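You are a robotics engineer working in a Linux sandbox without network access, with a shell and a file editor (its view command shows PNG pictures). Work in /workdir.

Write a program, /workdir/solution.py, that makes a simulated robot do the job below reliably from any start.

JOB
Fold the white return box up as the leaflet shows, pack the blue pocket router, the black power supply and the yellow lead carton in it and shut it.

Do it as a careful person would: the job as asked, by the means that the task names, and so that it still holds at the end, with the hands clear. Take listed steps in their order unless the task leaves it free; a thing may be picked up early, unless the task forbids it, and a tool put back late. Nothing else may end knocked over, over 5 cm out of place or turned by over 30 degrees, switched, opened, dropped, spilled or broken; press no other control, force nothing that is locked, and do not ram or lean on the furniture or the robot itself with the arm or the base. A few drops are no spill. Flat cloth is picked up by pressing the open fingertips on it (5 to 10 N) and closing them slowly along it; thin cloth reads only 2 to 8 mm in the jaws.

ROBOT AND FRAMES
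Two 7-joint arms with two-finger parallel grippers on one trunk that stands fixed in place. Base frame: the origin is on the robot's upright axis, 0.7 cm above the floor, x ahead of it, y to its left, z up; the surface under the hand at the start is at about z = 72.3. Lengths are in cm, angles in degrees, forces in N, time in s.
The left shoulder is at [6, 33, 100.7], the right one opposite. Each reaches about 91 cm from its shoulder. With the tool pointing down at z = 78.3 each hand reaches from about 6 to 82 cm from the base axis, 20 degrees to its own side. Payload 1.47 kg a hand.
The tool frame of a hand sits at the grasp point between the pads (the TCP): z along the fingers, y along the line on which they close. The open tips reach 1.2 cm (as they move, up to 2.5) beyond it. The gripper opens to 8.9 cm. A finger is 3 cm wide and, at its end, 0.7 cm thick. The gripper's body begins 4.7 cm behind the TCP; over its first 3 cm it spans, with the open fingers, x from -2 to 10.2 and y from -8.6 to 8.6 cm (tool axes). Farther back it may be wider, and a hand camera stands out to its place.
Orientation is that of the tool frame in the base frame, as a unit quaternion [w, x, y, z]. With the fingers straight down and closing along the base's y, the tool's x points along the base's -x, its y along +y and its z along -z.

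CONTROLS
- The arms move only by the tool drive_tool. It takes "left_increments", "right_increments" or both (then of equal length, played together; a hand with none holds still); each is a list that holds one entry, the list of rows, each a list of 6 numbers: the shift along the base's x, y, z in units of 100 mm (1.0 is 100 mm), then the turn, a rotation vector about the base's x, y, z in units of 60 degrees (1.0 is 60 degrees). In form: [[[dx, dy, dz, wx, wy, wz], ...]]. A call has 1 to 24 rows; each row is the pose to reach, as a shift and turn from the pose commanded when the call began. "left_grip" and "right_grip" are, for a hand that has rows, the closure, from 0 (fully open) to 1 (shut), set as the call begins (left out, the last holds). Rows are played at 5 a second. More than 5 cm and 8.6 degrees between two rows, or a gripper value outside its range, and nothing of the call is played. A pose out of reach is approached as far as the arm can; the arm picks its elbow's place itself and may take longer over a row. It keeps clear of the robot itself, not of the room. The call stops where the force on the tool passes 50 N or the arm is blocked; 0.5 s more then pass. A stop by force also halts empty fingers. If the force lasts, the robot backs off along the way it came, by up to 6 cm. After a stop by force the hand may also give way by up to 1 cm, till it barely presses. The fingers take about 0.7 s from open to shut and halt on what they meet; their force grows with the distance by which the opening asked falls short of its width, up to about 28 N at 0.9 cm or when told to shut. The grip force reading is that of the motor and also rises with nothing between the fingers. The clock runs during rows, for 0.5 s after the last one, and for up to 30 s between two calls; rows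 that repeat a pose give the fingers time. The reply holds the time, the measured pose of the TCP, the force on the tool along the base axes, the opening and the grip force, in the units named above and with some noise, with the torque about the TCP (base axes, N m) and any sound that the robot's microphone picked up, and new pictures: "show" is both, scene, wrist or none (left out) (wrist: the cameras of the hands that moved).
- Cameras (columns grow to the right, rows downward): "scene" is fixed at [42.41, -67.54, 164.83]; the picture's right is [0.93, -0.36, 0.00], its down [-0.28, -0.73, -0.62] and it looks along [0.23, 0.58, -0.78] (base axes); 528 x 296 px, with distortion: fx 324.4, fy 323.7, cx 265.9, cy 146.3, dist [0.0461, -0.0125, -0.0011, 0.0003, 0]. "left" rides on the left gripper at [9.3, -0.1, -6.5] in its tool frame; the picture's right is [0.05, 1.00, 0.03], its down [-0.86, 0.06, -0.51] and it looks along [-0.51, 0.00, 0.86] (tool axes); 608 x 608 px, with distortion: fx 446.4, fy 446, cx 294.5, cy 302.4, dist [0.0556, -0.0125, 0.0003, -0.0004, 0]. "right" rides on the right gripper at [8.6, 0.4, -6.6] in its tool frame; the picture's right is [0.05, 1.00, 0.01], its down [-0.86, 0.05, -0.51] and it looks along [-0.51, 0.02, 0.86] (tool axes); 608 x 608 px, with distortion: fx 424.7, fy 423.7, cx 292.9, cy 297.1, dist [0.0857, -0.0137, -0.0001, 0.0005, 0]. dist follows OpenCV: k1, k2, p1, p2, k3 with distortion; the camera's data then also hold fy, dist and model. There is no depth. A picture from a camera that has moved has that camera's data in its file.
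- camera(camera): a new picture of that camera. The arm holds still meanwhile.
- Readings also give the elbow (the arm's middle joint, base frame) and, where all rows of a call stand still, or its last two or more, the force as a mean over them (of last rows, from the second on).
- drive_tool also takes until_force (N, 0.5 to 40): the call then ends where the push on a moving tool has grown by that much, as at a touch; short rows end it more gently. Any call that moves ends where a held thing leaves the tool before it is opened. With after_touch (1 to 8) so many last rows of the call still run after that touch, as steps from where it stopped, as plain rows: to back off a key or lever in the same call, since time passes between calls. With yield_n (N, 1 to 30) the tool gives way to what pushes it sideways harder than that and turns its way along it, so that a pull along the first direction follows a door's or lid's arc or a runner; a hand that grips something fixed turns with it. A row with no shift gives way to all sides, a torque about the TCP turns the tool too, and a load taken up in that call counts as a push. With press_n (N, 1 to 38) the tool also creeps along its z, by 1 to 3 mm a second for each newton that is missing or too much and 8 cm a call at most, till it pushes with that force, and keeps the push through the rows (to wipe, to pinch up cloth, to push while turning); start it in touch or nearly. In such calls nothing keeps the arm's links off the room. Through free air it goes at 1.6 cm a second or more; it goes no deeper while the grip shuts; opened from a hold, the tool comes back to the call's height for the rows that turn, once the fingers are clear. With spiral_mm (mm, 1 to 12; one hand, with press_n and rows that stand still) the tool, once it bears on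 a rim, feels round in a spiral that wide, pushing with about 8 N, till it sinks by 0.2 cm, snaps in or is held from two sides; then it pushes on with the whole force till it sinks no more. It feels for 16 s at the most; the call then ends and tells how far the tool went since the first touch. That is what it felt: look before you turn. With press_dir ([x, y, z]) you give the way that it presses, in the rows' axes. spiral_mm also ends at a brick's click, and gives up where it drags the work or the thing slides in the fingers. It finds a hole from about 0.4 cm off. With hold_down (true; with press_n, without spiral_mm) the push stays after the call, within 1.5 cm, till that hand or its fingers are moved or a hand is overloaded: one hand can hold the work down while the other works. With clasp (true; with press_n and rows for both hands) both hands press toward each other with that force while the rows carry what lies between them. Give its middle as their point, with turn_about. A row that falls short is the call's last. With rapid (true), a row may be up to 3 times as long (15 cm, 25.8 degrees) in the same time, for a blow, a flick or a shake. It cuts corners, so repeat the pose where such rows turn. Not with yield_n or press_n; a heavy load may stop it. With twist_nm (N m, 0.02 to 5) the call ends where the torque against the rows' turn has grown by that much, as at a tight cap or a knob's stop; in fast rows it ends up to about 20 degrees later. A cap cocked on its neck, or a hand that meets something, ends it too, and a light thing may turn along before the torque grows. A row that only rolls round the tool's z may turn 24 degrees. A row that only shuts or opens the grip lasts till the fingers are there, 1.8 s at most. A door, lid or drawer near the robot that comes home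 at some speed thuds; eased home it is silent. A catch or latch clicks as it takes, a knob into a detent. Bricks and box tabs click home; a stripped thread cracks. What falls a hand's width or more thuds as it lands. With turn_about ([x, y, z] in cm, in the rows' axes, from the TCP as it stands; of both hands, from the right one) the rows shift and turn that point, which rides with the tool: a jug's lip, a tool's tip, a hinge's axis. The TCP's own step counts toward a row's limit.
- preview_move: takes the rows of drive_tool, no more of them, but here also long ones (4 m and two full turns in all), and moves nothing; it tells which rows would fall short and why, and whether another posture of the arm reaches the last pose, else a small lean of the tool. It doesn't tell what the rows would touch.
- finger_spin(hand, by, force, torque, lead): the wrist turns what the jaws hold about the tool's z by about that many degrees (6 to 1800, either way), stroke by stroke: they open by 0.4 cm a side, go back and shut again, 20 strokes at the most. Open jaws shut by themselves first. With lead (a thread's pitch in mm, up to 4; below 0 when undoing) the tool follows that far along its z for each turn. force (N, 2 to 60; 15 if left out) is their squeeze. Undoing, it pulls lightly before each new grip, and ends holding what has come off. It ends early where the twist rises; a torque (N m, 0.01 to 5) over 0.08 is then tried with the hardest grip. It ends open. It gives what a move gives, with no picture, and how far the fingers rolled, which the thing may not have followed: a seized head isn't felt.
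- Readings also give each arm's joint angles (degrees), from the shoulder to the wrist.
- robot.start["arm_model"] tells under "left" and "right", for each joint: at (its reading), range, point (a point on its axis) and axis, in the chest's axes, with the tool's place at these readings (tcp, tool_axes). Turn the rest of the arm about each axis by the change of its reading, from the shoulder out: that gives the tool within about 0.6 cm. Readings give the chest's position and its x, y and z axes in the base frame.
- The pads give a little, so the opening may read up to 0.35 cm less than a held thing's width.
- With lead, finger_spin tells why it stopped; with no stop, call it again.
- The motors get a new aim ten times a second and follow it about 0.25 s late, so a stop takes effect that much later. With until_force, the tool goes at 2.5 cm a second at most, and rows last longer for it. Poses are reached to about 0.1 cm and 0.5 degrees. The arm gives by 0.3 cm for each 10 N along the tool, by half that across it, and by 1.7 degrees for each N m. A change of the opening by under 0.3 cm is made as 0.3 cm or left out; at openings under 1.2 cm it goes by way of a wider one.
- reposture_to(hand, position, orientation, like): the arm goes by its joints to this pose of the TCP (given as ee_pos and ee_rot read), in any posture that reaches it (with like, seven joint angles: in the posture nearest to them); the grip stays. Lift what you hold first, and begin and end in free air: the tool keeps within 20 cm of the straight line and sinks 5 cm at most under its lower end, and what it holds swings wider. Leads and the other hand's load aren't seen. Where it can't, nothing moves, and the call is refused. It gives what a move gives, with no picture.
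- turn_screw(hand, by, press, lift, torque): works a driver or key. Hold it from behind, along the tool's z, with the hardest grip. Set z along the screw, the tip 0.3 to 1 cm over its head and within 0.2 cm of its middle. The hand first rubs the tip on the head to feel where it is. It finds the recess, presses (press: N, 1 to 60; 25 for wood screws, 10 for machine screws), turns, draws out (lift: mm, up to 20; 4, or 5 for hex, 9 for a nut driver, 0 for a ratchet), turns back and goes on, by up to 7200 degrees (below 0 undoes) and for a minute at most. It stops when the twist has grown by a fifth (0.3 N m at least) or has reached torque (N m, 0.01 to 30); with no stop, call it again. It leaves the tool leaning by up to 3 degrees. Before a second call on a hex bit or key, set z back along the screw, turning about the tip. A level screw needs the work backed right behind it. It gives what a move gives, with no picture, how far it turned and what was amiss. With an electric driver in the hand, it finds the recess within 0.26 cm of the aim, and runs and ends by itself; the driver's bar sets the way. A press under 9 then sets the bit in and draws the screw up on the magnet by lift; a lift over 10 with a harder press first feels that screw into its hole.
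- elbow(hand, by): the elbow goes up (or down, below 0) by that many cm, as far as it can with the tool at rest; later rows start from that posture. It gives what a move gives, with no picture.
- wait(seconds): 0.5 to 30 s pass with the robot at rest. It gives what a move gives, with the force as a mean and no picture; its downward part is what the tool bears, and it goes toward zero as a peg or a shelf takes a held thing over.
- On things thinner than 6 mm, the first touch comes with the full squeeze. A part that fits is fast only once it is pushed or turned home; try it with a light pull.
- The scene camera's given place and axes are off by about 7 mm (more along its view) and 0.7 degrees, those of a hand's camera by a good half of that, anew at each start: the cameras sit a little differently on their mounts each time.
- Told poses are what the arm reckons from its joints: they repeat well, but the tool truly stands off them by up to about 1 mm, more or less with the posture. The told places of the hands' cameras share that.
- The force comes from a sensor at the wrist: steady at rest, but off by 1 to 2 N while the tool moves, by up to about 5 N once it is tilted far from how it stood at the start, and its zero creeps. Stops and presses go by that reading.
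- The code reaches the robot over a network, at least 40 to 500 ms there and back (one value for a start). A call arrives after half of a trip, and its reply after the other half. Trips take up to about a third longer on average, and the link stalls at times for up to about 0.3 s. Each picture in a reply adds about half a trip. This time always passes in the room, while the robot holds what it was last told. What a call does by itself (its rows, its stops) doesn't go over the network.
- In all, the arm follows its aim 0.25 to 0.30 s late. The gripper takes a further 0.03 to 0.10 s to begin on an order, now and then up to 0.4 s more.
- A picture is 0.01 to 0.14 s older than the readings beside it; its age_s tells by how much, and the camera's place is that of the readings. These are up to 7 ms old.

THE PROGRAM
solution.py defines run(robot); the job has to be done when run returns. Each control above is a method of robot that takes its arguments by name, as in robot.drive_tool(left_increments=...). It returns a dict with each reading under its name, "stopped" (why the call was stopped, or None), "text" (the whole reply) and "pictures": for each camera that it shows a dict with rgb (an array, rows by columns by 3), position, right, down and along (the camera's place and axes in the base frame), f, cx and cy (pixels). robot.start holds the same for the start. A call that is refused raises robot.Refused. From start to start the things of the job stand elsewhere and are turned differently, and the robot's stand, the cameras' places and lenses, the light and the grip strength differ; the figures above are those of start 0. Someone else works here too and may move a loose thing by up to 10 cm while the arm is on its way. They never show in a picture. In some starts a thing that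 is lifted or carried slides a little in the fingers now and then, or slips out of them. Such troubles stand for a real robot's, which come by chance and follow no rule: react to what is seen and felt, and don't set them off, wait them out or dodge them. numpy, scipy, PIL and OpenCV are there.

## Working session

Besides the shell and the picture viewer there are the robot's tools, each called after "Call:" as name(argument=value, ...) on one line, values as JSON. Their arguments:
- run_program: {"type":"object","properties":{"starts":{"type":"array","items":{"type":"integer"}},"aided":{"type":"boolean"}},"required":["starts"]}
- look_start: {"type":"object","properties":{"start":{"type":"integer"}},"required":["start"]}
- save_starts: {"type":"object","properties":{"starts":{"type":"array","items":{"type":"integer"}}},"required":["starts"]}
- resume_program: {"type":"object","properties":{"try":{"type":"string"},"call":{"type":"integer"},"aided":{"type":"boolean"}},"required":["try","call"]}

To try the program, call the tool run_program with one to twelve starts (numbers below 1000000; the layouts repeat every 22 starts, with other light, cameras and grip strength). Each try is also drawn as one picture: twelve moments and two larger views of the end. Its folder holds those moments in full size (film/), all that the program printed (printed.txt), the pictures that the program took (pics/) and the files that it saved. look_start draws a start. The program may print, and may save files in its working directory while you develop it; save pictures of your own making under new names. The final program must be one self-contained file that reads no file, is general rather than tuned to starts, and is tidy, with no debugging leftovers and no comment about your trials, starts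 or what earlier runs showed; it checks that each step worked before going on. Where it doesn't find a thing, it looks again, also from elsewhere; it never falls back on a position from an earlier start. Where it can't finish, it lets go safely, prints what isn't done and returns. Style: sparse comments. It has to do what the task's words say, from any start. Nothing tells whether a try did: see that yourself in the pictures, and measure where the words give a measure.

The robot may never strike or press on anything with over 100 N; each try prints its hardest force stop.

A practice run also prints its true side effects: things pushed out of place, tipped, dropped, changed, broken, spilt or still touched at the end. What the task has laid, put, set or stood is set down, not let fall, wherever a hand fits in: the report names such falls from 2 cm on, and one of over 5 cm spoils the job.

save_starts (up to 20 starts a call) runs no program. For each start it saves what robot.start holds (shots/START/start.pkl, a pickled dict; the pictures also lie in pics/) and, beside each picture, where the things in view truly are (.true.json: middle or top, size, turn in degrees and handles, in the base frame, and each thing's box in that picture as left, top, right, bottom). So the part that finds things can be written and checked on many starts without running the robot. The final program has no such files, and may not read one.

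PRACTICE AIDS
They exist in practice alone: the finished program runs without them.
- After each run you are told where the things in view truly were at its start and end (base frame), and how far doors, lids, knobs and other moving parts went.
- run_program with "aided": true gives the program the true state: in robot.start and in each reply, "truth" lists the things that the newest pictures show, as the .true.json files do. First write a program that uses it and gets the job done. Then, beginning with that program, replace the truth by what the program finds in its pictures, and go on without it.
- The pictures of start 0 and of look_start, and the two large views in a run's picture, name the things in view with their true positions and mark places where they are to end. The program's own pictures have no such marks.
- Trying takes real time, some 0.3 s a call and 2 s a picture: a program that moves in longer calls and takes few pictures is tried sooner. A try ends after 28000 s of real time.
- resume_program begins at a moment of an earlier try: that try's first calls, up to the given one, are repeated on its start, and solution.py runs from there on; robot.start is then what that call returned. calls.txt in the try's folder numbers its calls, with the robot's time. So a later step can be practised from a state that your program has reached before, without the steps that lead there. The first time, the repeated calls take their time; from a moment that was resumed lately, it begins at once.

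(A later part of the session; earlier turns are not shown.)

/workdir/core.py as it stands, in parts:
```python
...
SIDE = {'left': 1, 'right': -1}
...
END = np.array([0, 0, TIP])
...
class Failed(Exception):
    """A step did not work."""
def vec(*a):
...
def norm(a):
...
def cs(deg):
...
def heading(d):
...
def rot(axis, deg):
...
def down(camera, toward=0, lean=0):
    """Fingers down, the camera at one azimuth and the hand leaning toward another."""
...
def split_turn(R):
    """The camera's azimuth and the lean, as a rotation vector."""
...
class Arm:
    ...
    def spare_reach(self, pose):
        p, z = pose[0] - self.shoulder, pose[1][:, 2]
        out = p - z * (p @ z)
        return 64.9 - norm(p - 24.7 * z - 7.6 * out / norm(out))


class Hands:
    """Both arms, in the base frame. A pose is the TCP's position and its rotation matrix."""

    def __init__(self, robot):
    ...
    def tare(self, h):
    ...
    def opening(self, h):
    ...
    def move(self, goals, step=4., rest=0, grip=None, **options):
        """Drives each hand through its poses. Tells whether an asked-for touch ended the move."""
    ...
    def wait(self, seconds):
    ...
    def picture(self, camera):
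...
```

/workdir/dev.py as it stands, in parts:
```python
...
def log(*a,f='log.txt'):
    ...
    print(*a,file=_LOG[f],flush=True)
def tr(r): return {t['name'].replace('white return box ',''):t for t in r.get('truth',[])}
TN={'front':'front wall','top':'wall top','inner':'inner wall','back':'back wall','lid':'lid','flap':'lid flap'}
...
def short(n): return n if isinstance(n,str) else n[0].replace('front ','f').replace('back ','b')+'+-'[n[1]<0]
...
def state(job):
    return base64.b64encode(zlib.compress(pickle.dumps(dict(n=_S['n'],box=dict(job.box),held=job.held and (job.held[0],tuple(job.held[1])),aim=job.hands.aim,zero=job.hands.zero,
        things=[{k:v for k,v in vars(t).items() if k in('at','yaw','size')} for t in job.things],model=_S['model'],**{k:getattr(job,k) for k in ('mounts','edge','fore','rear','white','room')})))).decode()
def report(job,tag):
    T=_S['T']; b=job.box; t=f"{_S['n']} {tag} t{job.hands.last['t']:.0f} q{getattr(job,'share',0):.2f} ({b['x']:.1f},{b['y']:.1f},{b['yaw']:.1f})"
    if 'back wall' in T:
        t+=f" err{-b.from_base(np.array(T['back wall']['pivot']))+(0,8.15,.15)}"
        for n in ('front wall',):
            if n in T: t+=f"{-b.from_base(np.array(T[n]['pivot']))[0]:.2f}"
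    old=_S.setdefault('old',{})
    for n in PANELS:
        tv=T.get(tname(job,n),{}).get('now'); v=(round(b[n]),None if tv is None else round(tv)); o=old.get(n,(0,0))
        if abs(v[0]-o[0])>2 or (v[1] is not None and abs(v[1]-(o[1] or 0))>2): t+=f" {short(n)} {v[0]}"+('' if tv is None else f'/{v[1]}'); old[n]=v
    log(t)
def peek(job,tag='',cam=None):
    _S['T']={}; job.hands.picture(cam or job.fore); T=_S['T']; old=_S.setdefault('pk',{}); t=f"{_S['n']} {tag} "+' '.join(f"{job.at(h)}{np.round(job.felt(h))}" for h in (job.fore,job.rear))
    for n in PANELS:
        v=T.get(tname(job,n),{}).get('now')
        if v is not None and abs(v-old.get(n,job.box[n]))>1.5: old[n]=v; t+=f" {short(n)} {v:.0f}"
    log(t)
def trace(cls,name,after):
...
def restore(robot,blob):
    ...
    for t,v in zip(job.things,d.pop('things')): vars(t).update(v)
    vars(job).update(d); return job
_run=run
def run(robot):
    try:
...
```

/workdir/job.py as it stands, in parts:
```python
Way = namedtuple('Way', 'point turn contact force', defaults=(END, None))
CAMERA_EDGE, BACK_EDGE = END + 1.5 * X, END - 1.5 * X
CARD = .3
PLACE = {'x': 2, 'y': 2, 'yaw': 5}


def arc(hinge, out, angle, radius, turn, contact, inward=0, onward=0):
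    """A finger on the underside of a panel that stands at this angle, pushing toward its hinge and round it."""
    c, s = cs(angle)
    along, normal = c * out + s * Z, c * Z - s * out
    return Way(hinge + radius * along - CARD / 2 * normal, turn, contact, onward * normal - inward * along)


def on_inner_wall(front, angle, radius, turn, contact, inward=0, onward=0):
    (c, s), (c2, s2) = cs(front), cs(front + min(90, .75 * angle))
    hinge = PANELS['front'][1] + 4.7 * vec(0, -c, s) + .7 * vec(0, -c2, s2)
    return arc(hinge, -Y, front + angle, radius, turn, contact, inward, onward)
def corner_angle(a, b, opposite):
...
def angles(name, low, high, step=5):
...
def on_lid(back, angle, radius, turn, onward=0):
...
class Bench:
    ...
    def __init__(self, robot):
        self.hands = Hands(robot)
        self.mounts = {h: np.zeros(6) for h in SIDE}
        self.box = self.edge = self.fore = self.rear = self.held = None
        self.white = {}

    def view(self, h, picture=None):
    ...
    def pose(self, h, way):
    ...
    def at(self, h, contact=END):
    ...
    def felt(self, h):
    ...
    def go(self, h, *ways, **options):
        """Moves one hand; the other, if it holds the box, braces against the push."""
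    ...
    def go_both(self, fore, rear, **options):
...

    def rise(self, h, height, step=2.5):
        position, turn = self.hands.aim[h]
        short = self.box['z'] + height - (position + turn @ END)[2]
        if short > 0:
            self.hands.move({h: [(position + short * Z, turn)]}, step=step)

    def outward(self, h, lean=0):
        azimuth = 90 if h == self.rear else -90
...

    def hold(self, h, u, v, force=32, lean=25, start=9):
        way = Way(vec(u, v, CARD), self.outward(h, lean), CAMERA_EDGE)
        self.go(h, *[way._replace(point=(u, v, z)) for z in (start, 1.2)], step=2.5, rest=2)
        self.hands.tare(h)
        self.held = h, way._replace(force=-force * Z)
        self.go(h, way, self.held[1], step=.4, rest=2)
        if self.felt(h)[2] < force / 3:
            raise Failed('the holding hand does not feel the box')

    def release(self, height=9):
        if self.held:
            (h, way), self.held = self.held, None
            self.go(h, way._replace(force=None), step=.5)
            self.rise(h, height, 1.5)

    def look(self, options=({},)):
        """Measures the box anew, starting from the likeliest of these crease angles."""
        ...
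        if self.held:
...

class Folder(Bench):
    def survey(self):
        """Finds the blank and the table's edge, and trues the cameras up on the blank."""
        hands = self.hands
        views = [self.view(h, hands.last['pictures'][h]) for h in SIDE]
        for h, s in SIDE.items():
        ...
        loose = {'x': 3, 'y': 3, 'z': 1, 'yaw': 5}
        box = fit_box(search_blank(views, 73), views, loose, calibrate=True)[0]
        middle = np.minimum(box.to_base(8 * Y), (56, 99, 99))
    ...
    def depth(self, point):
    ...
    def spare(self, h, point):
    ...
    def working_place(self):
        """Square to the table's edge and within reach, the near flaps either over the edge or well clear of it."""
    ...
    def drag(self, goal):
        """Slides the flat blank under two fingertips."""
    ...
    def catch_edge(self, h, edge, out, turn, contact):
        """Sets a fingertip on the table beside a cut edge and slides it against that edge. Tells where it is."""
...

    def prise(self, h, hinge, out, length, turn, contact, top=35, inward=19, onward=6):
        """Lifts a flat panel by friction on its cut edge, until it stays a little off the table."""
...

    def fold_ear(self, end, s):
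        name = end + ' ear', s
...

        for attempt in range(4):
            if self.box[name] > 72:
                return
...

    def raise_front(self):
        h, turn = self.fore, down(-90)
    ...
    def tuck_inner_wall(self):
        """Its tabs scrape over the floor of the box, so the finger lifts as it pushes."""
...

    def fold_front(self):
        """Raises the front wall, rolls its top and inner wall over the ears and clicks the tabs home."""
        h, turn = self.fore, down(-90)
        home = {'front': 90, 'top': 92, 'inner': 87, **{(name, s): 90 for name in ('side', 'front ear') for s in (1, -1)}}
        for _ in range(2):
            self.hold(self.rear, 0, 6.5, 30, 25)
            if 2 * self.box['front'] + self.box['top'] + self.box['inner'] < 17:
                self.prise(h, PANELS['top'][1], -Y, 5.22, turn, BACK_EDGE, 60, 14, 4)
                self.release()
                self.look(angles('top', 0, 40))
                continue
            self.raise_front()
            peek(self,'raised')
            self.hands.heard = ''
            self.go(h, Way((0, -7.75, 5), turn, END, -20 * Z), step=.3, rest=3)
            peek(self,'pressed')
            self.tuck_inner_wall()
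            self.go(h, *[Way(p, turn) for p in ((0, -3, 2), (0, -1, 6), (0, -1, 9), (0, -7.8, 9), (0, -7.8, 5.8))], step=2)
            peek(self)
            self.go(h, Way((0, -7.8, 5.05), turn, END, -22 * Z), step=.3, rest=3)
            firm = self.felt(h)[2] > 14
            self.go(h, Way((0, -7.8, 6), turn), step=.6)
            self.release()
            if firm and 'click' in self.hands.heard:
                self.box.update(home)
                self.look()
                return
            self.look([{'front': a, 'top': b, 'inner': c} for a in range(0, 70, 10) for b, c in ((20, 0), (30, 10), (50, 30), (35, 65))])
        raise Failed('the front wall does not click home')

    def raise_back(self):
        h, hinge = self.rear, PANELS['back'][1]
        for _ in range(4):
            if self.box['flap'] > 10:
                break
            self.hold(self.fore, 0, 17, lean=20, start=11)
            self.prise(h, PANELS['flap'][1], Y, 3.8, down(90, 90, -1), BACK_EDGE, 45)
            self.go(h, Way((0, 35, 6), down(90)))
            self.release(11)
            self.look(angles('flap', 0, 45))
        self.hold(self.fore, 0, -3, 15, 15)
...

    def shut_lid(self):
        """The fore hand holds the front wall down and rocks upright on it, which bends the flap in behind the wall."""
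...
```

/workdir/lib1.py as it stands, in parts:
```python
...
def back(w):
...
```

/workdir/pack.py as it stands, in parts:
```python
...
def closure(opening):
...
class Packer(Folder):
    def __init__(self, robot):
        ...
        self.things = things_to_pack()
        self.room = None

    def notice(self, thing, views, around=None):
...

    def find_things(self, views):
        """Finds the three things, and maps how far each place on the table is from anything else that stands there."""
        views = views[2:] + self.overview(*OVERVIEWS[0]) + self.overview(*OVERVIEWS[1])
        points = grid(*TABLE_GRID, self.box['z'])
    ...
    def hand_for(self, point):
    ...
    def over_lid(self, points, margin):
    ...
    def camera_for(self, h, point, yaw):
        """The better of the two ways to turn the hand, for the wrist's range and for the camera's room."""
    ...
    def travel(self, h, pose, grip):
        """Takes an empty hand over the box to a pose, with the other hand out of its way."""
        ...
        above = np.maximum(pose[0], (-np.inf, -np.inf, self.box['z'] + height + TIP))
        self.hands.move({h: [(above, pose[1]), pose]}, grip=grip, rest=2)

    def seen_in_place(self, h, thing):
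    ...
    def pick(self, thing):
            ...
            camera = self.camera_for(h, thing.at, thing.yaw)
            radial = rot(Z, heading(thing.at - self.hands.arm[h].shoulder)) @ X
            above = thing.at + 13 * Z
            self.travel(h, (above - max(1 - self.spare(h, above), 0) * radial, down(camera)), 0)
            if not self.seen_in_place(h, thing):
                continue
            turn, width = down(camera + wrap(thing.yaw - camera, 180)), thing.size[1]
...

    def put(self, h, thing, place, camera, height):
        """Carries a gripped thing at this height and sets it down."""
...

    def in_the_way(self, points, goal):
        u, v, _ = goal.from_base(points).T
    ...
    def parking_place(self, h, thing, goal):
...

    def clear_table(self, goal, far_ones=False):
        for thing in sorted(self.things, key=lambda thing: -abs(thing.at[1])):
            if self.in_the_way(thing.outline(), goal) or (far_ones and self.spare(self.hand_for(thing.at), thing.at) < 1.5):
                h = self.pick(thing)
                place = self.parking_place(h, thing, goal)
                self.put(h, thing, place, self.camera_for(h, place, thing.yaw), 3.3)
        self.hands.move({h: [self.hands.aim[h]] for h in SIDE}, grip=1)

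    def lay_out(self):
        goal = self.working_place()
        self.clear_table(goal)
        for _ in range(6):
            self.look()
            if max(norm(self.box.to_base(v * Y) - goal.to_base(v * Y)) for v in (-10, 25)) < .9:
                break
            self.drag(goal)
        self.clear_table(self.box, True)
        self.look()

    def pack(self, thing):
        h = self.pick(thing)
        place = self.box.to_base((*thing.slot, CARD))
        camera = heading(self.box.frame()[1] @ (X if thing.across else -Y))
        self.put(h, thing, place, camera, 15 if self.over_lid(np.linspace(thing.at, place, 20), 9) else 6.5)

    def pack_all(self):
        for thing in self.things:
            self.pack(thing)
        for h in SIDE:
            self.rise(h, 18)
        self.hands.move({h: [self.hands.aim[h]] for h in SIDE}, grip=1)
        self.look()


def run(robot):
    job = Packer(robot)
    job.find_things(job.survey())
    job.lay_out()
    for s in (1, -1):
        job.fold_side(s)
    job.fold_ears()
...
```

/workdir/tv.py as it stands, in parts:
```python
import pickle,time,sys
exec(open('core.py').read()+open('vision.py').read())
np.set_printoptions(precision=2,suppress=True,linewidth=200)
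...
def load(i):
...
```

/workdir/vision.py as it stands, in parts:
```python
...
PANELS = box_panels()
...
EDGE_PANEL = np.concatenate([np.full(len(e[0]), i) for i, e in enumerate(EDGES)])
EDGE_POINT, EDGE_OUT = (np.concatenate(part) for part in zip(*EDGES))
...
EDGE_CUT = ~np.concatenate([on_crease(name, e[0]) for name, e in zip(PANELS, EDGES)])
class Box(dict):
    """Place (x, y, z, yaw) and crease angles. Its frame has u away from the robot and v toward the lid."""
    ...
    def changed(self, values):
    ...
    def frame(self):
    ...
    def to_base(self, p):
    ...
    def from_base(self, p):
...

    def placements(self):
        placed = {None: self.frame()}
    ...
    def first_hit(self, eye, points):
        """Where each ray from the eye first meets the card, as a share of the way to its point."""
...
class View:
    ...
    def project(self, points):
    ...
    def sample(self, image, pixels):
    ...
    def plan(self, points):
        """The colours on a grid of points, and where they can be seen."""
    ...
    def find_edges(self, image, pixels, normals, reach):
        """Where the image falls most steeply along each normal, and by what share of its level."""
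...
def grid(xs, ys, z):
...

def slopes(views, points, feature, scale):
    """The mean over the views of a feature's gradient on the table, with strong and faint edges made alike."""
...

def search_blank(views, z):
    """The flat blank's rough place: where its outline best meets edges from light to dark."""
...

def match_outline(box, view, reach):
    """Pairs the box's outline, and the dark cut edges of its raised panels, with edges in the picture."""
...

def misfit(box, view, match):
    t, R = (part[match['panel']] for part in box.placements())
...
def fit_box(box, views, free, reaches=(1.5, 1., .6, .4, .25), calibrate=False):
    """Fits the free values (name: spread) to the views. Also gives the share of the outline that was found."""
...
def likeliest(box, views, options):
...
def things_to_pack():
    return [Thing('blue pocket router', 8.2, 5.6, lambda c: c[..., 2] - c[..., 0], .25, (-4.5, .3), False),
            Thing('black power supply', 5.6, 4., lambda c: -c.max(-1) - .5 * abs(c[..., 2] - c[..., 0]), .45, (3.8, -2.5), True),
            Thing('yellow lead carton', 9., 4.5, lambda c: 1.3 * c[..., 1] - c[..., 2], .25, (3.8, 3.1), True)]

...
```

```bash
cd /workdir && cp job.py job_049.py && cp pack.py pack_049.py && cp vision.py vision_049.py && python3 - <<'E'
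def sub(s,a,b,n=1):
    assert s.count(a)>=1,a
    return s.replace(a,b) if n==0 else s.replace(a,b,n)
def between(s,a,b,new):
    i=s.index(a); j=s.index(b,i) if b else len(s)
    return s[:i]+new+s[j:]
open('ed.py','w').write('''def sub(s,a,b,n=1):
    assert s.count(a)>=1,a
    return s.replace(a,b) if n==0 else s.replace(a,b,n)
def between(s,a,b,new):
    i=s.index(a); j=s.index(b,i+1) if b else len(s)
    return s[:i]+new+s[j:]
''')
v=open('vision.py').read()
v=between(v,'def match_outline','def misfit','''def visible_edges(box, view):
    """The box's outline and the dark cut edges of its raised panels, as they should appear in the picture."""
    t, R = (part[EDGE_PANEL] for part in box.placements())
    eye = view.eye()
    facing = np.einsum('ni,ni->n', eye - t, R[:, :, 2]) - .15
    local = EDGE_POINT + .15 * np.sign(facing)[:, None] * Z
    points, out = t + np.einsum('nij,nj->ni', R, local), np.einsum('nij,nj->ni', R, EDGE_OUT)
    distance = np.linalg.norm(points - eye, axis=1)
    along = np.cross(R[:, :, 2], out)
    across = np.cross(along, points - eye)
    across *= (np.sign(np.einsum('ni,ni->n', across, out)) / np.linalg.norm(across, axis=1))[:, None]
    use = (abs(facing) / distance > .1) & (box.first_hit(eye, points) > 1 - .4 / distance)
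    outline = np.all([np.isinf(box.first_hit(eye, points + beyond * across)) for beyond in (.3, .7)], 0)
    end_on = np.einsum('ni,ni->n', eye - points, out) / distance > .5
    use &= outline | (EDGE_CUT & end_on & (points[:, 2] > box['z'] + 1.5))
    pixels = view.project(points)
    use &= view.sample(view.clear, pixels[None])[0] > .99
    pixels, points = pixels[use], points[use]
    normals = (view.project(points + .1 * along[use]) - pixels)[:, ::-1] * [1, -1]
    sense = np.sign(((view.project(points + .1 * across[use]) - pixels) * normals).sum(1))
    normals *= (sense / np.linalg.norm(normals, axis=1))[:, None]
    return dict(panel=EDGE_PANEL[use], local=local[use], distance=distance[use], points=points, pixels=pixels, normals=normals)


def match_outline(box, view, reach):
    """Pairs the box's edges with edges in the picture."""
    edges = visible_edges(box, view)
    if not len(edges['panel']):
        return None
    reach = np.maximum(3, reach * view.data['f'] / edges['distance'])
    edges['found'], strength, clear = view.find_edges(view.light, edges['pixels'], edges['normals'], reach)
    edges['weight'] = np.clip(strength / .06 - .5, 0, 1)
    return {key: values[clear] for key, values in edges.items()}


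def search_near(box, views):
    """The rough place of a box that has been pushed aside."""
    shifts = grid(np.arange(-11, 12.), np.arange(-11, 12.), 0).reshape(-1, 1, 3)
    boxes = [box.changed({'yaw': box['yaw'] + turn}) for turn in range(-24, 25, 3)]
    scores = np.zeros((len(boxes), len(shifts)))
    for view in views:
        field = cv2.GaussianBlur(evened_gradient(np.log(view.light), .02) * view.clear[..., None], (0, 0), 8)
        for score, turned in zip(scores, boxes):
            edges = visible_edges(turned, view)
            if len(edges['panel']):
                score -= (view.sample(field, view.project(edges['points'] + shifts)) * edges['normals']).sum((1, 2))
    i, j = np.unravel_index(scores.argmax(), scores.shape)
    return boxes[i].changed({'x': box['x'] + shifts[j, 0, 0], 'y': box['y'] + shifts[j, 0, 1]})


''')
v=between(v,'def slopes','def search_blank','''def evened_gradient(image, scale):
    """The gradient, with strong and faint edges made alike."""
    g = np.stack(np.gradient(cv2.GaussianBlur(image, (0, 0), .8)), -1)
    size = np.linalg.norm(g, axis=-1, keepdims=True)
    return g * size / (size ** 2 + scale ** 2)


def slopes(views, points, feature, scale):
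    """The mean over the views of a feature's gradient on the table."""
    total, count = 0, 0
    for view in views:
        rgb, seen = view.plan(points)
        seen = cv2.erode(np.uint8(seen), np.ones((5, 5)))[..., None]
        total, count = total + seen * evened_gradient(feature(np.log(rgb)), scale), count + seen
    return np.float32(total / np.maximum(count, 1))


''')
open('vision.py','w').write(v)

s=open('job.py').read()
s=sub(s,"        self.white = {}\n","        self.white, self.locked, self.guesses = {}, {}, []\n")
s=between(s,'    def hold(self','    def release','''    def hold(self, h, u, v, force=32, lean=25, start=9):
        """Pins the box to the table with a fingertip, and sees that it still lies where it did."""
        way = Way(vec(u, v, CARD), self.outward(h, lean), CAMERA_EDGE)
        self.go(h, way._replace(point=(u, v, start)), step=3, rest=1)
        if start > 2 and self.go(h, way._replace(point=(u, v, 1.2)), step=.5, until_force=5):
            raise Failed('the holding hand met something on its way down')
        self.go(h, way._replace(point=(u, v, 1.2)), rest=1)
        self.hands.tare(h)
        self.held = h, way._replace(force=-force * Z)
        self.go(h, way, self.held[1], step=.4, rest=2)
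        self.look()
        if self.felt(h)[2] < force / 3 or norm(self.held[1].point - way.point) > 1.5:
            raise Failed('the holding hand missed the box')

''')
s=between(s,'    def look(self','class Folder','''    def measure(self, box, views):
        box = likeliest(fit_box(box, views, PLACE, (2., 1.2, .6))[0], views, self.guesses or [{}])
        creases = {name: 12 for name in PANELS if box[name] and name not in self.locked}
        return fit_box(box, views, {**PLACE, **creases}, (.8, .5, .35, .25))

    def look(self):
        """Measures the box anew, starting from the likeliest of the guesses at its crease angles."""
        height = 17 if self.box['back'] < 10 else 22
        spots = {self.fore: (0, -12, 17), self.rear: (0, 27, height)}
        free = [h for h in SIDE if not (self.held and self.held[0] == h)]
        for h in free:
            self.rise(h, spots[h][2] - 6)
        self.hands.move({h: [self.pose(h, Way(spots[h], self.outward(h)))] for h in free}, grip=1, rest=2)
        views = [self.view(h) for h in SIDE]
        old = self.box
        box, share = self.measure(old, views)
        if share < .6:
            moved, its_share = self.measure(search_near(old, [view for view in views if view.name in free]), views)
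            if its_share > share + .15:
                box, share = moved, its_share
        self.share = share
        if share < .35:
            raise Failed('the box does not look as it should')
        self.box, self.guesses = box, []
        if self.held:
            h, way = self.held
            self.held = h, way._replace(point=box.from_base(old.to_base(way.point)), turn=box.frame()[1].T @ old.frame()[1] @ way.turn)
        return views


''')
s=between(s,'    def prise(self','    def fold_ear(self','''    def prise(self, h, hinge, out, length, turn, contact, top=45, inward=19, onward=6):
        """Lifts a flat panel by friction on its cut edge, until it stays a little off the table."""
        edge = hinge * (1, 1, 0) + length * out
        hinge = hinge + self.catch_edge(h, edge, out, turn, contact) - edge
        self.go(h, *[arc(hinge, out, a, length, turn, contact, min(inward, 9 + .7 * a), onward * min(1, a / 17))
                     for a in (0, 2, 4, 6, 9, 12, 15, *range(20, top + 1, 5))], rest=2)
        self.go(h, arc(hinge, out, top - 15, length, turn, contact, 8), arc(hinge + 1.5 * out, out, top - 18, length, turn, contact), step=.5)

    def fold(self, h, name, hinge, length, turn, contact, top, push, dwell):
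        """Folds a side, wing or flap far enough over for it to spring back to where it belongs."""
        out, flat = PANELS[name][2], self.box[name] < 15
        if flat and self.depth(self.box.to_base(hinge + length * out)) < -1.2:
            start, ramp, height, shoulder = -2, 22, .5, 0
        else:
            start, ramp, height, shoulder = np.clip(self.box[name] - 2, 85 / length, 80), 0, 1.3, .5 * bool(contact[1])
            if flat:
                self.prise(h, hinge, out, length, rot(np.cross(out, Z), 1) @ turn, contact)

        def on_edge(a, gap=0, inward=0, onward=0):
            early = np.interp(a, (35, 85), (1, 0))
            return arc(hinge + (gap + early * shoulder) * out, out, a, length, rot(np.cross(Z, out), early * ramp) @ turn,
                       contact - (.6 + early * (height - .6)) * Z, inward, onward)

        entry = on_edge(start, 1.4)
        if self.at(h)[2] > 5:
            self.go(h, entry._replace(point=entry.point * (1, 1, 0) + 9 * Z))
        self.go(h, entry, step=2, rest=2)
        self.go(h, *[on_edge(a, 0, 8 - .07 * a, min(4, .2 * (a - start))) for a in (start, *np.arange(start + 5, 88, 10), 90)],
                step=1, rest=2)
        over = [arc(hinge, out, a, length - .75, turn, contact, 0, 3) for a in np.arange(100, top, 10)]
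        self.go(h, *over, arc(hinge, out, top, length - .8, turn, contact, 0, push), rest=2)
        self.hands.wait(dwell)
        self.go(h, *[arc(hinge, out, a, length - .5, turn, contact) for a in np.arange(top - 15, 85, -15)],
                arc(hinge, out, 80, length + .3, turn, contact), arc(hinge, out, 85, length + 4, turn, contact))

    def fold_sides(self):
        for s in (1, -1):
            name = 'side', s
            for attempt in tries(5, lambda: self.box[name] > 81, 'a side does not stay up'):
                self.hold(self.rear, -3 * s, 3)
                self.guesses = angles(name, 0, 110)
                self.fold(self.fore, name, PANELS[name][1], 4.7, down(-90), END + .47 * s * Y, 150 + 3 * attempt, 8 + 2 * attempt, 18)
                self.release()
                self.box.update({name: 86, ('front ear', s): -11, ('back ear', s): -11})
                self.look()

''')
s=between(s,'''        for attempt in range(4):
            if self.box[name] > 72:''','    def raise_front','''        for attempt in tries(4, lambda: self.box[name] > 70, 'an ear does not stay in'):
            start = max(self.box[name] - 10, 0)
            self.guesses = angles(name, -15, 125)
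            self.go(h, way(start, 9, 2.3), way(start, 5.5, 2.3))
            self.go(h, way(start, .9, 2.3), step=1.2)
            self.go(h, *[way(a) for a in (*np.arange(start, 155, 12), 158 + 3 * attempt)], step=1.5, rest=2 + 15 * attempt)
            self.go(h, way(135), way(115), way(95), way(75), way(65), way(65, 9))
            self.box[name] = 84
            self.look()

    def fold_ears(self):
        for end, h, v in (('front', self.rear, 5.5), ('back', self.fore, -5)):
            if min(self.box[end + ' ear', s] for s in (1, -1)) <= 70:
                self.hold(h, 0, v, 25)
                for s in (1, -1):
                    self.fold_ear(end, s)
                self.release()
                self.look()

''')
s=between(s,'    def fold_front(self','    def shut_lid','''    def fold_front(self):
        """Raises the front wall, rolls its top and inner wall over the ears and clicks the tabs home."""
        h, turn = self.fore, down(-90)
        for _ in tries(4, lambda: self.locked, 'the front wall does not click home'):
            self.hold(self.rear, 0, 6.5, 30, 25)
            if 2 * self.box['front'] + self.box['top'] + self.box['inner'] < 17:
                self.guesses = angles('top', 0, 40)
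                self.prise(h, PANELS['top'][1], -Y, 5.22, turn, BACK_EDGE, 60, 14, 4)
            else:
                self.guesses = [TRAY] + [{'front': a, 'top': b, 'inner': c}
                                         for a in range(0, 70, 10) for b, c in ((20, 0), (30, 10), (50, 30), (35, 65))]
                self.raise_front()
                peek(self,'raised')
                self.hands.heard = ''
                self.go(h, Way((0, -7.75, 5), turn, END, -20 * Z), step=.3, rest=3)
                peek(self,'pressed')
                self.tuck_inner_wall()
                self.go(h, *[Way(p, turn) for p in ((0, -3, 2), (0, -1, 6), (0, -1, 9), (0, -7.8, 9), (0, -7.8, 5.8))], step=2)
                peek(self,'tucked')
                self.go(h, Way((0, -7.8, 5.05), turn, END, -22 * Z), step=.3, rest=3)
                if self.felt(h)[2] > 14 and 'click' in self.hands.heard:
                    self.locked, self.guesses = TRAY, []
                    self.box.update(TRAY)
                self.go(h, Way((0, -7.8, 6), turn), step=.6)
            self.release()
            self.look()

    def raise_back(self):
        h, hinge = self.rear, PANELS['back'][1]
        for _ in tries(4, lambda: self.box['flap'] > 10, 'the flap does not come off the table'):
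            self.hold(self.fore, 0, 17, lean=20, start=11)
            self.guesses = angles('flap', 0, 45)
            self.prise(h, PANELS['flap'][1], Y, 3.8, down(90, 90, -1), BACK_EDGE)
            self.go(h, Way((0, 35, 6), down(90)))
            self.release(11)
            self.look()
        for attempt in tries(4, lambda: self.lid_slope() > 18, 'the back wall does not stay up'):
            self.hold(self.fore, 0, -3, 15, 15)
            self.guesses = angles('back', 0, 60, 2)
            start, turn = self.lid_slope(), down(90, 90, 5)
            entry = arc(hinge, Y, start + 1.1, 23.65, turn, BACK_EDGE, 2)
            self.go(h, *[Way(entry.point + (0, 1, z), turn, BACK_EDGE) for z in (7.5, 1.5)])
            self.go(h, Way(entry.point + .8 * Y, turn, BACK_EDGE), entry, step=.4, rest=2)
            self.go(h, *[arc(hinge, Y, start + a * (1 - start / 55), 23.6, down(90, 90, lean), BACK_EDGE - up * Z, inward, 1)
                         for a, lean, up, inward in ((3, 8, .6, 3), (5, 18, .6, 3), (8, 26, .6, 3), (11, 33, .8, 2), (14, 36, 1.4, 2),
                                                     (18, 38, 2, 2), (22, 35, 2.5, 2), *[(a, 30, 3, 2) for a in range(30, 60, 5)])], rest=2)
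            turn = down(90, 90, 30)
            self.go(h, *[on_lid(a, 10, 22 - .1 * a, turn, 1) for a in range(50, 93, 6)], rest=2)
            self.hands.wait(1 + 9 * attempt)
            self.go(h, *[on_lid(a, 0, radius, turn) for a, radius in ((95, 14), (87, 14), (79, 14), (71, 14), (65, 22), (50, 23), (35, 24), (30, 27))])
            self.release()
            self.box.update({'back': 33, 'lid': 4})
            self.look()

    def lid_slope(self):
        return self.box['back'] + .76 * self.box['lid']

    def fold_lid_edges(self):
        """Rocks the box back onto its lid, so that the wings and the flap can be folded on the table."""
        h, turn = self.rear, self.outward(self.fore, 20)
        self.go_both([Way((0, 8, 17), turn, CAMERA_EDGE), Way((-3, 18, 14), turn, CAMERA_EDGE)], [Way((0, 34, 22), down(90))] * 2)
        self.go(self.fore, Way((-3, 18, 1.2), turn, CAMERA_EDGE), step=1)
        self.box.update({'base': self.box['back'] - 3, 'back': 0, 'lid': 0})
        try:
            for s in (1, -1):
                name = 'wing', s
                self.hold(self.fore, -3 * s, 18, lean=20, start=1.2)
                for attempt in tries(5, lambda: self.box[name] > 88, 'a wing does not stay up'):
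                    self.guesses = angles(name, 0, 120)
                    self.fold(h, name, PANELS[name][1] + 22 * Y, 3.9, down(90), END - .47 * s * Y, 171, 4, .5 + 5 * attempt)
                    self.box[name] = 92
                    self.look()
                self.release(1.2)
            self.hold(self.fore, 0, 17, lean=20, start=1.2)
            top = 122
            for _ in tries(5, lambda: self.box['flap'] > 57, 'the flap does not stay up'):
                top += 1.3 * (66 - self.box['flap']) * (self.box['flap'] > 35)
                self.guesses = angles('flap', 0, 100)
                self.fold(h, 'flap', PANELS['flap'][1], 3.8, down(90, 90, 1), BACK_EDGE, min(top, 170), 4, .5)
                self.look()
            self.go(h, Way((0, 35, 24), down(90)))
            self.release(2)
            self.go(self.fore, Way((0, 12, 18), turn, CAMERA_EDGE), step=1.5)
        finally:
            self.box.update({'back': self.box['base'] - 2, 'base': 0, 'lid': 2})
        self.guesses = angles('back', 10, 50, 2)
        self.look()

''')
s=between(s,'    def shut_lid',None,'''    def lead_flap_in(self):
        """The fore hand holds the front wall down and rocks upright on it, which bends the flap in behind the wall."""
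        def guard(lean):
            c, s = cs(.35 * lean)
            return Way(vec(0, -8.3, 5), down(-90, -90, lean), END - .2 * X, 20 * vec(0, s, -c))

        def resting_on_guard(lean, height):
            """The lid's and the flap's angle when the flap's edge lies this high on the guarding finger."""
            way = guard(lean)
            _, v, z = way.point + way.turn @ (BACK_EDGE - height * Z - way.contact) - (0, 8.05, 4.95)
            span = np.hypot(v, z)
            return heading((z, -v)) - corner_angle(15.3, span, 3.8), 180 - corner_angle(15.3, 3.8, span)

        h, hinge = self.rear, PANELS['back'][1]
        loose = guard(40)._replace(force=None)
        self.go(self.fore, loose._replace(point=(0, -9, 10)), loose._replace(point=(0, -8.4, 5.6)), step=2, rest=2)
        self.hands.tare(self.fore)
        self.go(self.fore, loose, guard(40), step=.4, rest=2)
        if self.felt(self.fore)[2] < 7:
            raise Failed('the holding hand missed the front wall')
        turn, contact, start = down(90, 90, 33), BACK_EDGE - 2 * Z, self.lid_slope()
        self.go(h, Way((0, 35, 24), turn))
        if start < 55:
            self.go(h, arc(hinge, Y, start, 27, turn, contact), arc(hinge, Y, start, 23, turn, contact))
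            self.go(h, arc(hinge, Y, start, 20.15, turn, contact, 2), step=.5)
            self.go(h, *[arc(hinge, Y, a, 20.05, turn, contact, 2, 1) for a in np.arange(start, 58, 5)], rest=2)
        else:
            self.go(h, on_lid(40, 8, 15, turn))
        self.go(h, *[on_lid(a, 8, 13, turn, 1) for a in range(54, 91, 6)], rest=2)
        self.go(h, *[on_lid(90, a, 13 - .04 * a, turn, 1) for a in range(16, 53, 6)], rest=2)
        self.hands.tare(h)
        height = min(np.arange(1.5, 3.3, .1), key=lambda z: abs(resting_on_guard(40, z)[1] - self.box['flap']))
        steps = [(resting_on_guard(lean, height)[0], lean) for lean in (40, 32, 24, 15, 6)]
        for a, lean in ((60, 40), *steps, (72, 6), (77, 6), (81, 6)):
            self.go_both([guard(lean)], [on_lid(90, a, 10.5, turn, 2)], step=1, rest=2)
            peek(self)
            if norm(self.felt(h)) > 18:
                self.go(h, *[on_lid(90, a, 10.5, turn) for a in (60, 45, 30, 15)], Way((0, 24, 22), turn))
                raise Failed('the lid jams')
        self.go(self.fore, *[Way(p, guard(6).turn) for p in ((0, -8.5, 5.4), (0, -11, 5.6), (0, -17, 10))], step=1)

    def shut_lid(self):
        h, turn = self.rear, down(90, 90, 33)
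        for _ in tries(3, lambda: self.box['back'] + self.box['lid'] > 177, 'the lid does not stay shut'):
            self.guesses = ([{'back': a, 'lid': b} for a in range(25, 90, 5) for b in range(0, a, 5)]
                            + [{'back': 89, 'lid': b} for b in range(70, 97, 2)])
            if self.box['back'] + self.box['lid'] < 167:
                self.lead_flap_in()
            else:
                self.go_both([Way((0, -20, 17), down(-90))] * 2, [Way((0, 0, 16), turn), on_lid(90, 75, 10.5, turn)])
            for a, push in ((86, 2), (90, 3), (92, 6)):
                self.go(h, on_lid(90, a, 10.5, turn, push), step=.4, rest=2)
            self.hands.wait(20)
            self.go(h, Way((0, -2, 10), turn), Way((0, 6, 16), turn), step=1)
            self.hands.wait(5)
            self.box.update({'back': 88, 'lid': 94, ('back ear', 1): 90, ('back ear', -1): 90})
            self.look()
''')
s=sub(s,"PLACE = {'x': 2, 'y': 2, 'yaw': 5}\n","""PLACE = {'x': 2, 'y': 2, 'yaw': 5}
TRAY = dict.fromkeys(['front', 'top', 'inner', ('side', 1), ('side', -1), ('front ear', 1), ('front ear', -1)], 90)


def tries(most, done, complaint):
    \"\"\"Counts attempts until something is done.\"\"\"
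    attempt = 0
    while not done():
        if attempt == most:
            raise Failed(complaint)
        yield attempt
        attempt += 1
""")
open('job.py','w').write(s)

d=open('dev.py').read()
d=sub(d,"    vars(job).update(d); return job","    vars(job).update(d)\n    if not job.held: job.hands.aim={h:job.hands.pose(h) for h in SIDE}\n    return job")
d=sub(d,"'white','room')","'white','room','locked','packed')")
d=sub(d,"old[n]=v; t+=f\" {short(n)} {v:.0f}\"\n    log(t)","old[n]=v; t+=f\" {short(n)} {v:.0f}\"\n    log(t,f='log.txt' if tag else 'calls.log')")
d=sub(d,"""    old=_S.setdefault('old',{})
""","""    old=_S.setdefault('old',{}); n0=len(t)
""")
d=sub(d,"""old[n]=v
    log(t)""","""old[n]=v
    log(t,f='calls.log')
    if len(t)>n0 or tag!='hold' or job.share<.6: log(t)""")
open('dev.py','w').write(d)
E
grep -n "likeliest" vision.py
```

```text
304:def likeliest(box, views, options):
```

```bash
cd /workdir && python3 - <<'E'
from ed import *
s=open('job.py').read()
s=between(s,'    def rise(self','    def outward','''    def rise(self, h, height, step=2.5):
        position, turn = self.hands.aim[h]
        short = self.box['z'] + height - (position + turn @ END)[2]
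        if short > 0:
            self.hands.move({h: [self.hands.arm[h].within_reach((position + share * short * Z, turn)) for share in (.5, 1)]}, step=step)

''')
s=sub(s,"views = [self.view(h, hands.last['pictures'][h]) for h in SIDE]","views = [self.view(h, hands.last['pictures'].get(h)) for h in SIDE]")
s=sub(s,"""                      for h in SIDE}
        return views
""","""                      for h in SIDE}
        box = self.box
        self.look()
        if self.box.apart(box) > 1:
            raise Failed('the box was moved while it was measured')
        return views
""")
s=sub(s,"        self.box = self.edge = self.fore = self.rear = self.held = None\n","        self.box = Box(z=73)\n        self.edge = self.fore = self.rear = self.held = None\n")
s=sub(s,"search_blank(views, 73)","search_blank(views, TABLE_HEIGHT)")
s=sub(s,"Box(z=73)","Box(z=TABLE_HEIGHT)")
s=sub(s,"CARD = .3\n","CARD = .3\nTABLE_HEIGHT = 73\n")
open('job.py','w').write(s)

v=open('vision.py').read()
v=sub(v,"    def placements(self):","""    def apart(self, other):
        return max(norm(self.to_base(v * Y) - other.to_base(v * Y)) for v in (-10, 25))

    def placements(self):""")
open('vision.py','w').write(v)

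c=open('core.py').read()
c=sub(c,"""7.6 * out / norm(out))
""","""7.6 * out / norm(out))

    def within_reach(self, pose):
        radial = rot(Z, heading(pose[0] - self.shoulder)) @ X
        return pose[0] - 1.1 * max(.6 - self.spare_reach(pose), 0) * radial, pose[1]
""")
open('core.py','w').write(c)

v=open('vision.py').read()
v=sub(v,"(-4.5, .3), False","(-4.6, .3), False"); v=sub(v,"(3.8, -2.5), True","(3.6, -3.3), False"); v=sub(v,"(3.8, 3.1), True","(3.55, 2.8), True")
open('vision.py','w').write(v)

p=open('pack.py').read()
p=sub(p,"        self.room = None\n","        self.room, self.packed = None, []\n")
p=sub(p,"""    def find_things(self, views):""","""    def find_things(self):""")
p=sub(p,"views = views[2:] + self.overview","views = self.survey()[2:] + self.overview")
p=between(p,"            radial = rot(Z, heading(thing.at - self.hands.arm[h].shoulder)) @ X\n            above","            if not self.seen_in_place(h, thing):\n                continue","""            self.travel(h, self.hands.arm[h].within_reach((thing.at + 13 * Z, down(camera))), 0)
""")
p=sub(p,"self.hands.move({h: [(above, pose[1]), pose]}, grip=grip, rest=2)","self.hands.move({h: [self.hands.arm[h].within_reach((above, pose[1])), pose]}, grip=grip, rest=2)")
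p=between(p,"    def put(self","    def in_the_way",'''    def gripping(self, h):
        return self.hands.opening(h) > 1.5 and self.hands.last[h + '_gripper_force'] > 5

    def set_down(self, h, height):
        """Lowers a gripped thing until it touches, at about this height of the hand, and lets go of it."""
        position, turn = self.hands.aim[h]
        for z, step, force in ((height + .8, .5, 3), (height - .5, .12, 2)):
            if z < position[2] and self.hands.move({h: [(vec(*position[:2], z), turn)]}, step=step, until_force=force):
                break
        self.hands.move({h: [self.hands.aim[h]]}, grip=closure(self.hands.opening(h) + 1), rest=3)
        self.rise(h, 11, 1.5)

    def put(self, h, thing, place, camera, height):
        """Carries a gripped thing at this height and sets it down. Where there is no room for it, it goes back."""
        def carry(a, b):
            poses = [(position + z * Z, turn) for (position, turn), z in ((a, height), (b, height), (b, min(height, 6.5)))]
            self.hands.move({h: [self.hands.arm[h].within_reach(pose) for pose in poses]}, step=2.5, rest=1)
            if not self.gripping(h):
                raise Failed(f'the {thing.name} slipped out')

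        start = self.hands.aim[h]
        end = place + (start[0][2] - thing.at[2]) * Z, down(camera)
        carry(start, end)
        if self.hands.move({h: [(end[0] + 1.3 * Z, end[1])]}, step=.5, until_force=3):
            carry(end, start)
            end = start
        self.set_down(h, end[0][2])
        thing.at, thing.yaw = vec(*end[0][:2], self.box['z']), split_turn(end[1])[0]
        self.seen_in_place(h, thing)

''')
p=between(p,"    def clear_table",None,'''    def clear_table(self, goal, far_ones=False):
        def lies_well():
            return not self.in_the_way(thing.outline(), goal) and not (far_ones and self.spare(self.hand_for(thing.at), thing.at) < 1.5)

        for thing in sorted(self.things, key=lambda thing: -abs(thing.at[1])):
            for _ in tries(3, lies_well, f'the {thing.name} is in the way'):
                h = self.pick(thing)
                place = self.parking_place(h, thing, goal)
                self.put(h, thing, place, self.camera_for(h, place, thing.yaw), 3.3)

    def lay_out(self):
        goal = self.working_place()
        self.clear_table(goal)
        self.look()
        for _ in tries(6, lambda: self.box.apart(goal) < .9, 'the flat box does not slide into reach'):
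            self.drag(goal)
            self.look()
        self.clear_table(self.box, True)
        self.look()

    def lies_inside(self, thing):
        """Whether it is clear of the wings, the flap and the places of the things that are still to come."""
        u, v, _ = points = self.box.from_base(thing.outline()).T
        for other in self.things:
            half = other.size[::1 if other.across else -1] / 2 - .3
            if other is not thing and other.name not in self.packed and np.all(abs(points[:2].T - other.slot) < half, 1).any():
                return False
        return np.all(abs(u) < 9.1) and np.all(abs(v - .3) < 7.8)

    def pack(self):
        for thing in self.things:
            for _ in tries(4, lambda: thing.name in self.packed, f'the {thing.name} does not lie in the box'):
                h = self.pick(thing)
                place = self.box.to_base((*thing.slot, CARD))
                camera = heading(self.box.frame()[1] @ (X if thing.across else -Y))
                self.put(h, thing, place, camera, 15 if self.over_lid(np.linspace(thing.at, place, 20), 9) else 6.5)
                self.rise(h, 18)
                self.look()
                if self.lies_inside(thing):
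                    self.packed.append(thing.name)

    def let_go(self):
        """Sets down what is gripped and draws both hands back, the one that holds the box last."""
        order, self.held = sorted(SIDE, key=lambda h: bool(self.held) and self.held[0] == h), None
        for h in order:
            if self.gripping(h):
                self.set_down(h, self.box['z'] + 2.8)
            position, turn = self.hands.aim[h]
            if position[2] < self.box['z'] + 26:
                self.hands.move({h: [self.hands.arm[h].within_reach((position - 7 * turn[:, 2], turn))]}, step=1.5)
            self.rise(h, 18)

    def carry_out(self, step):
        """Tries a step a few times, letting go and looking again after each mishap."""
        for attempt in range(5):
            try:
                if attempt:
                    self.let_go()
                    if attempt == 4:
                        break
                    if self.room is not None:
                        self.look()
                step()
                return True
            except (Failed, self.hands.robot.Refused) as trouble:
                print('Trouble:', trouble)
        return False


def run(robot):
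    job = Packer(robot)
    steps = [('find the box and the three things', job.find_things), ('lay the box out', job.lay_out),
             ('fold the sides', job.fold_sides), ('fold the ears', job.fold_ears), ('fold the front wall', job.fold_front),
             ('raise the back wall', job.raise_back), ('fold the wings and the flap', job.fold_lid_edges),
             ('pack the things', job.pack), ('shut the lid', job.shut_lid), ('draw the hands back', job.let_go)]
    while steps and job.carry_out(steps[0][1]):
        del steps[0]
    if steps:
        print('Not done:', ', '.join(what for what, _ in steps))
''')
open('pack.py','w').write(p)
d=open('dev.py').read()
d=sub(d,"def tr(r):","import builtins\ndef print(*a,**k):\n    if 'file' in k: return builtins.print(*a,**k)\n    log('PRINT',_S['n'],*[str(x)[:150] for x in a]); _S['tr']=_S.get('tr',0)+1\n    if _S['tr']>=MAXTR: raise SystemError('enough')\nMAXTR=2\ndef tr(r):")
open('dev.py','w').write(d)
E
./B dev; python3 -c "
import pickle
r=pickle.load(open('shots/0/start.pkl','rb')); print([k for k in r])"; python3 -m pyflakes solution.py 2>/dev/null | head
```

```text
['stopped', 'text', 't', 'left_ee_pos', 'left_ee_rot', 'left_contact_force', 'left_wrist_torque', 'left_gripper_width', 'left_gripper_force', 'left_joint angles', 'left_elbow', 'right_ee_pos', 'right_ee_rot', 'right_contact_force', 'right_wrist_torque', 'right_gripper_width', 'right_gripper_force', 'right_joint angles', 'right_elbow', 'chest position', 'chest axes', 'pictures', 'arm_model']
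```

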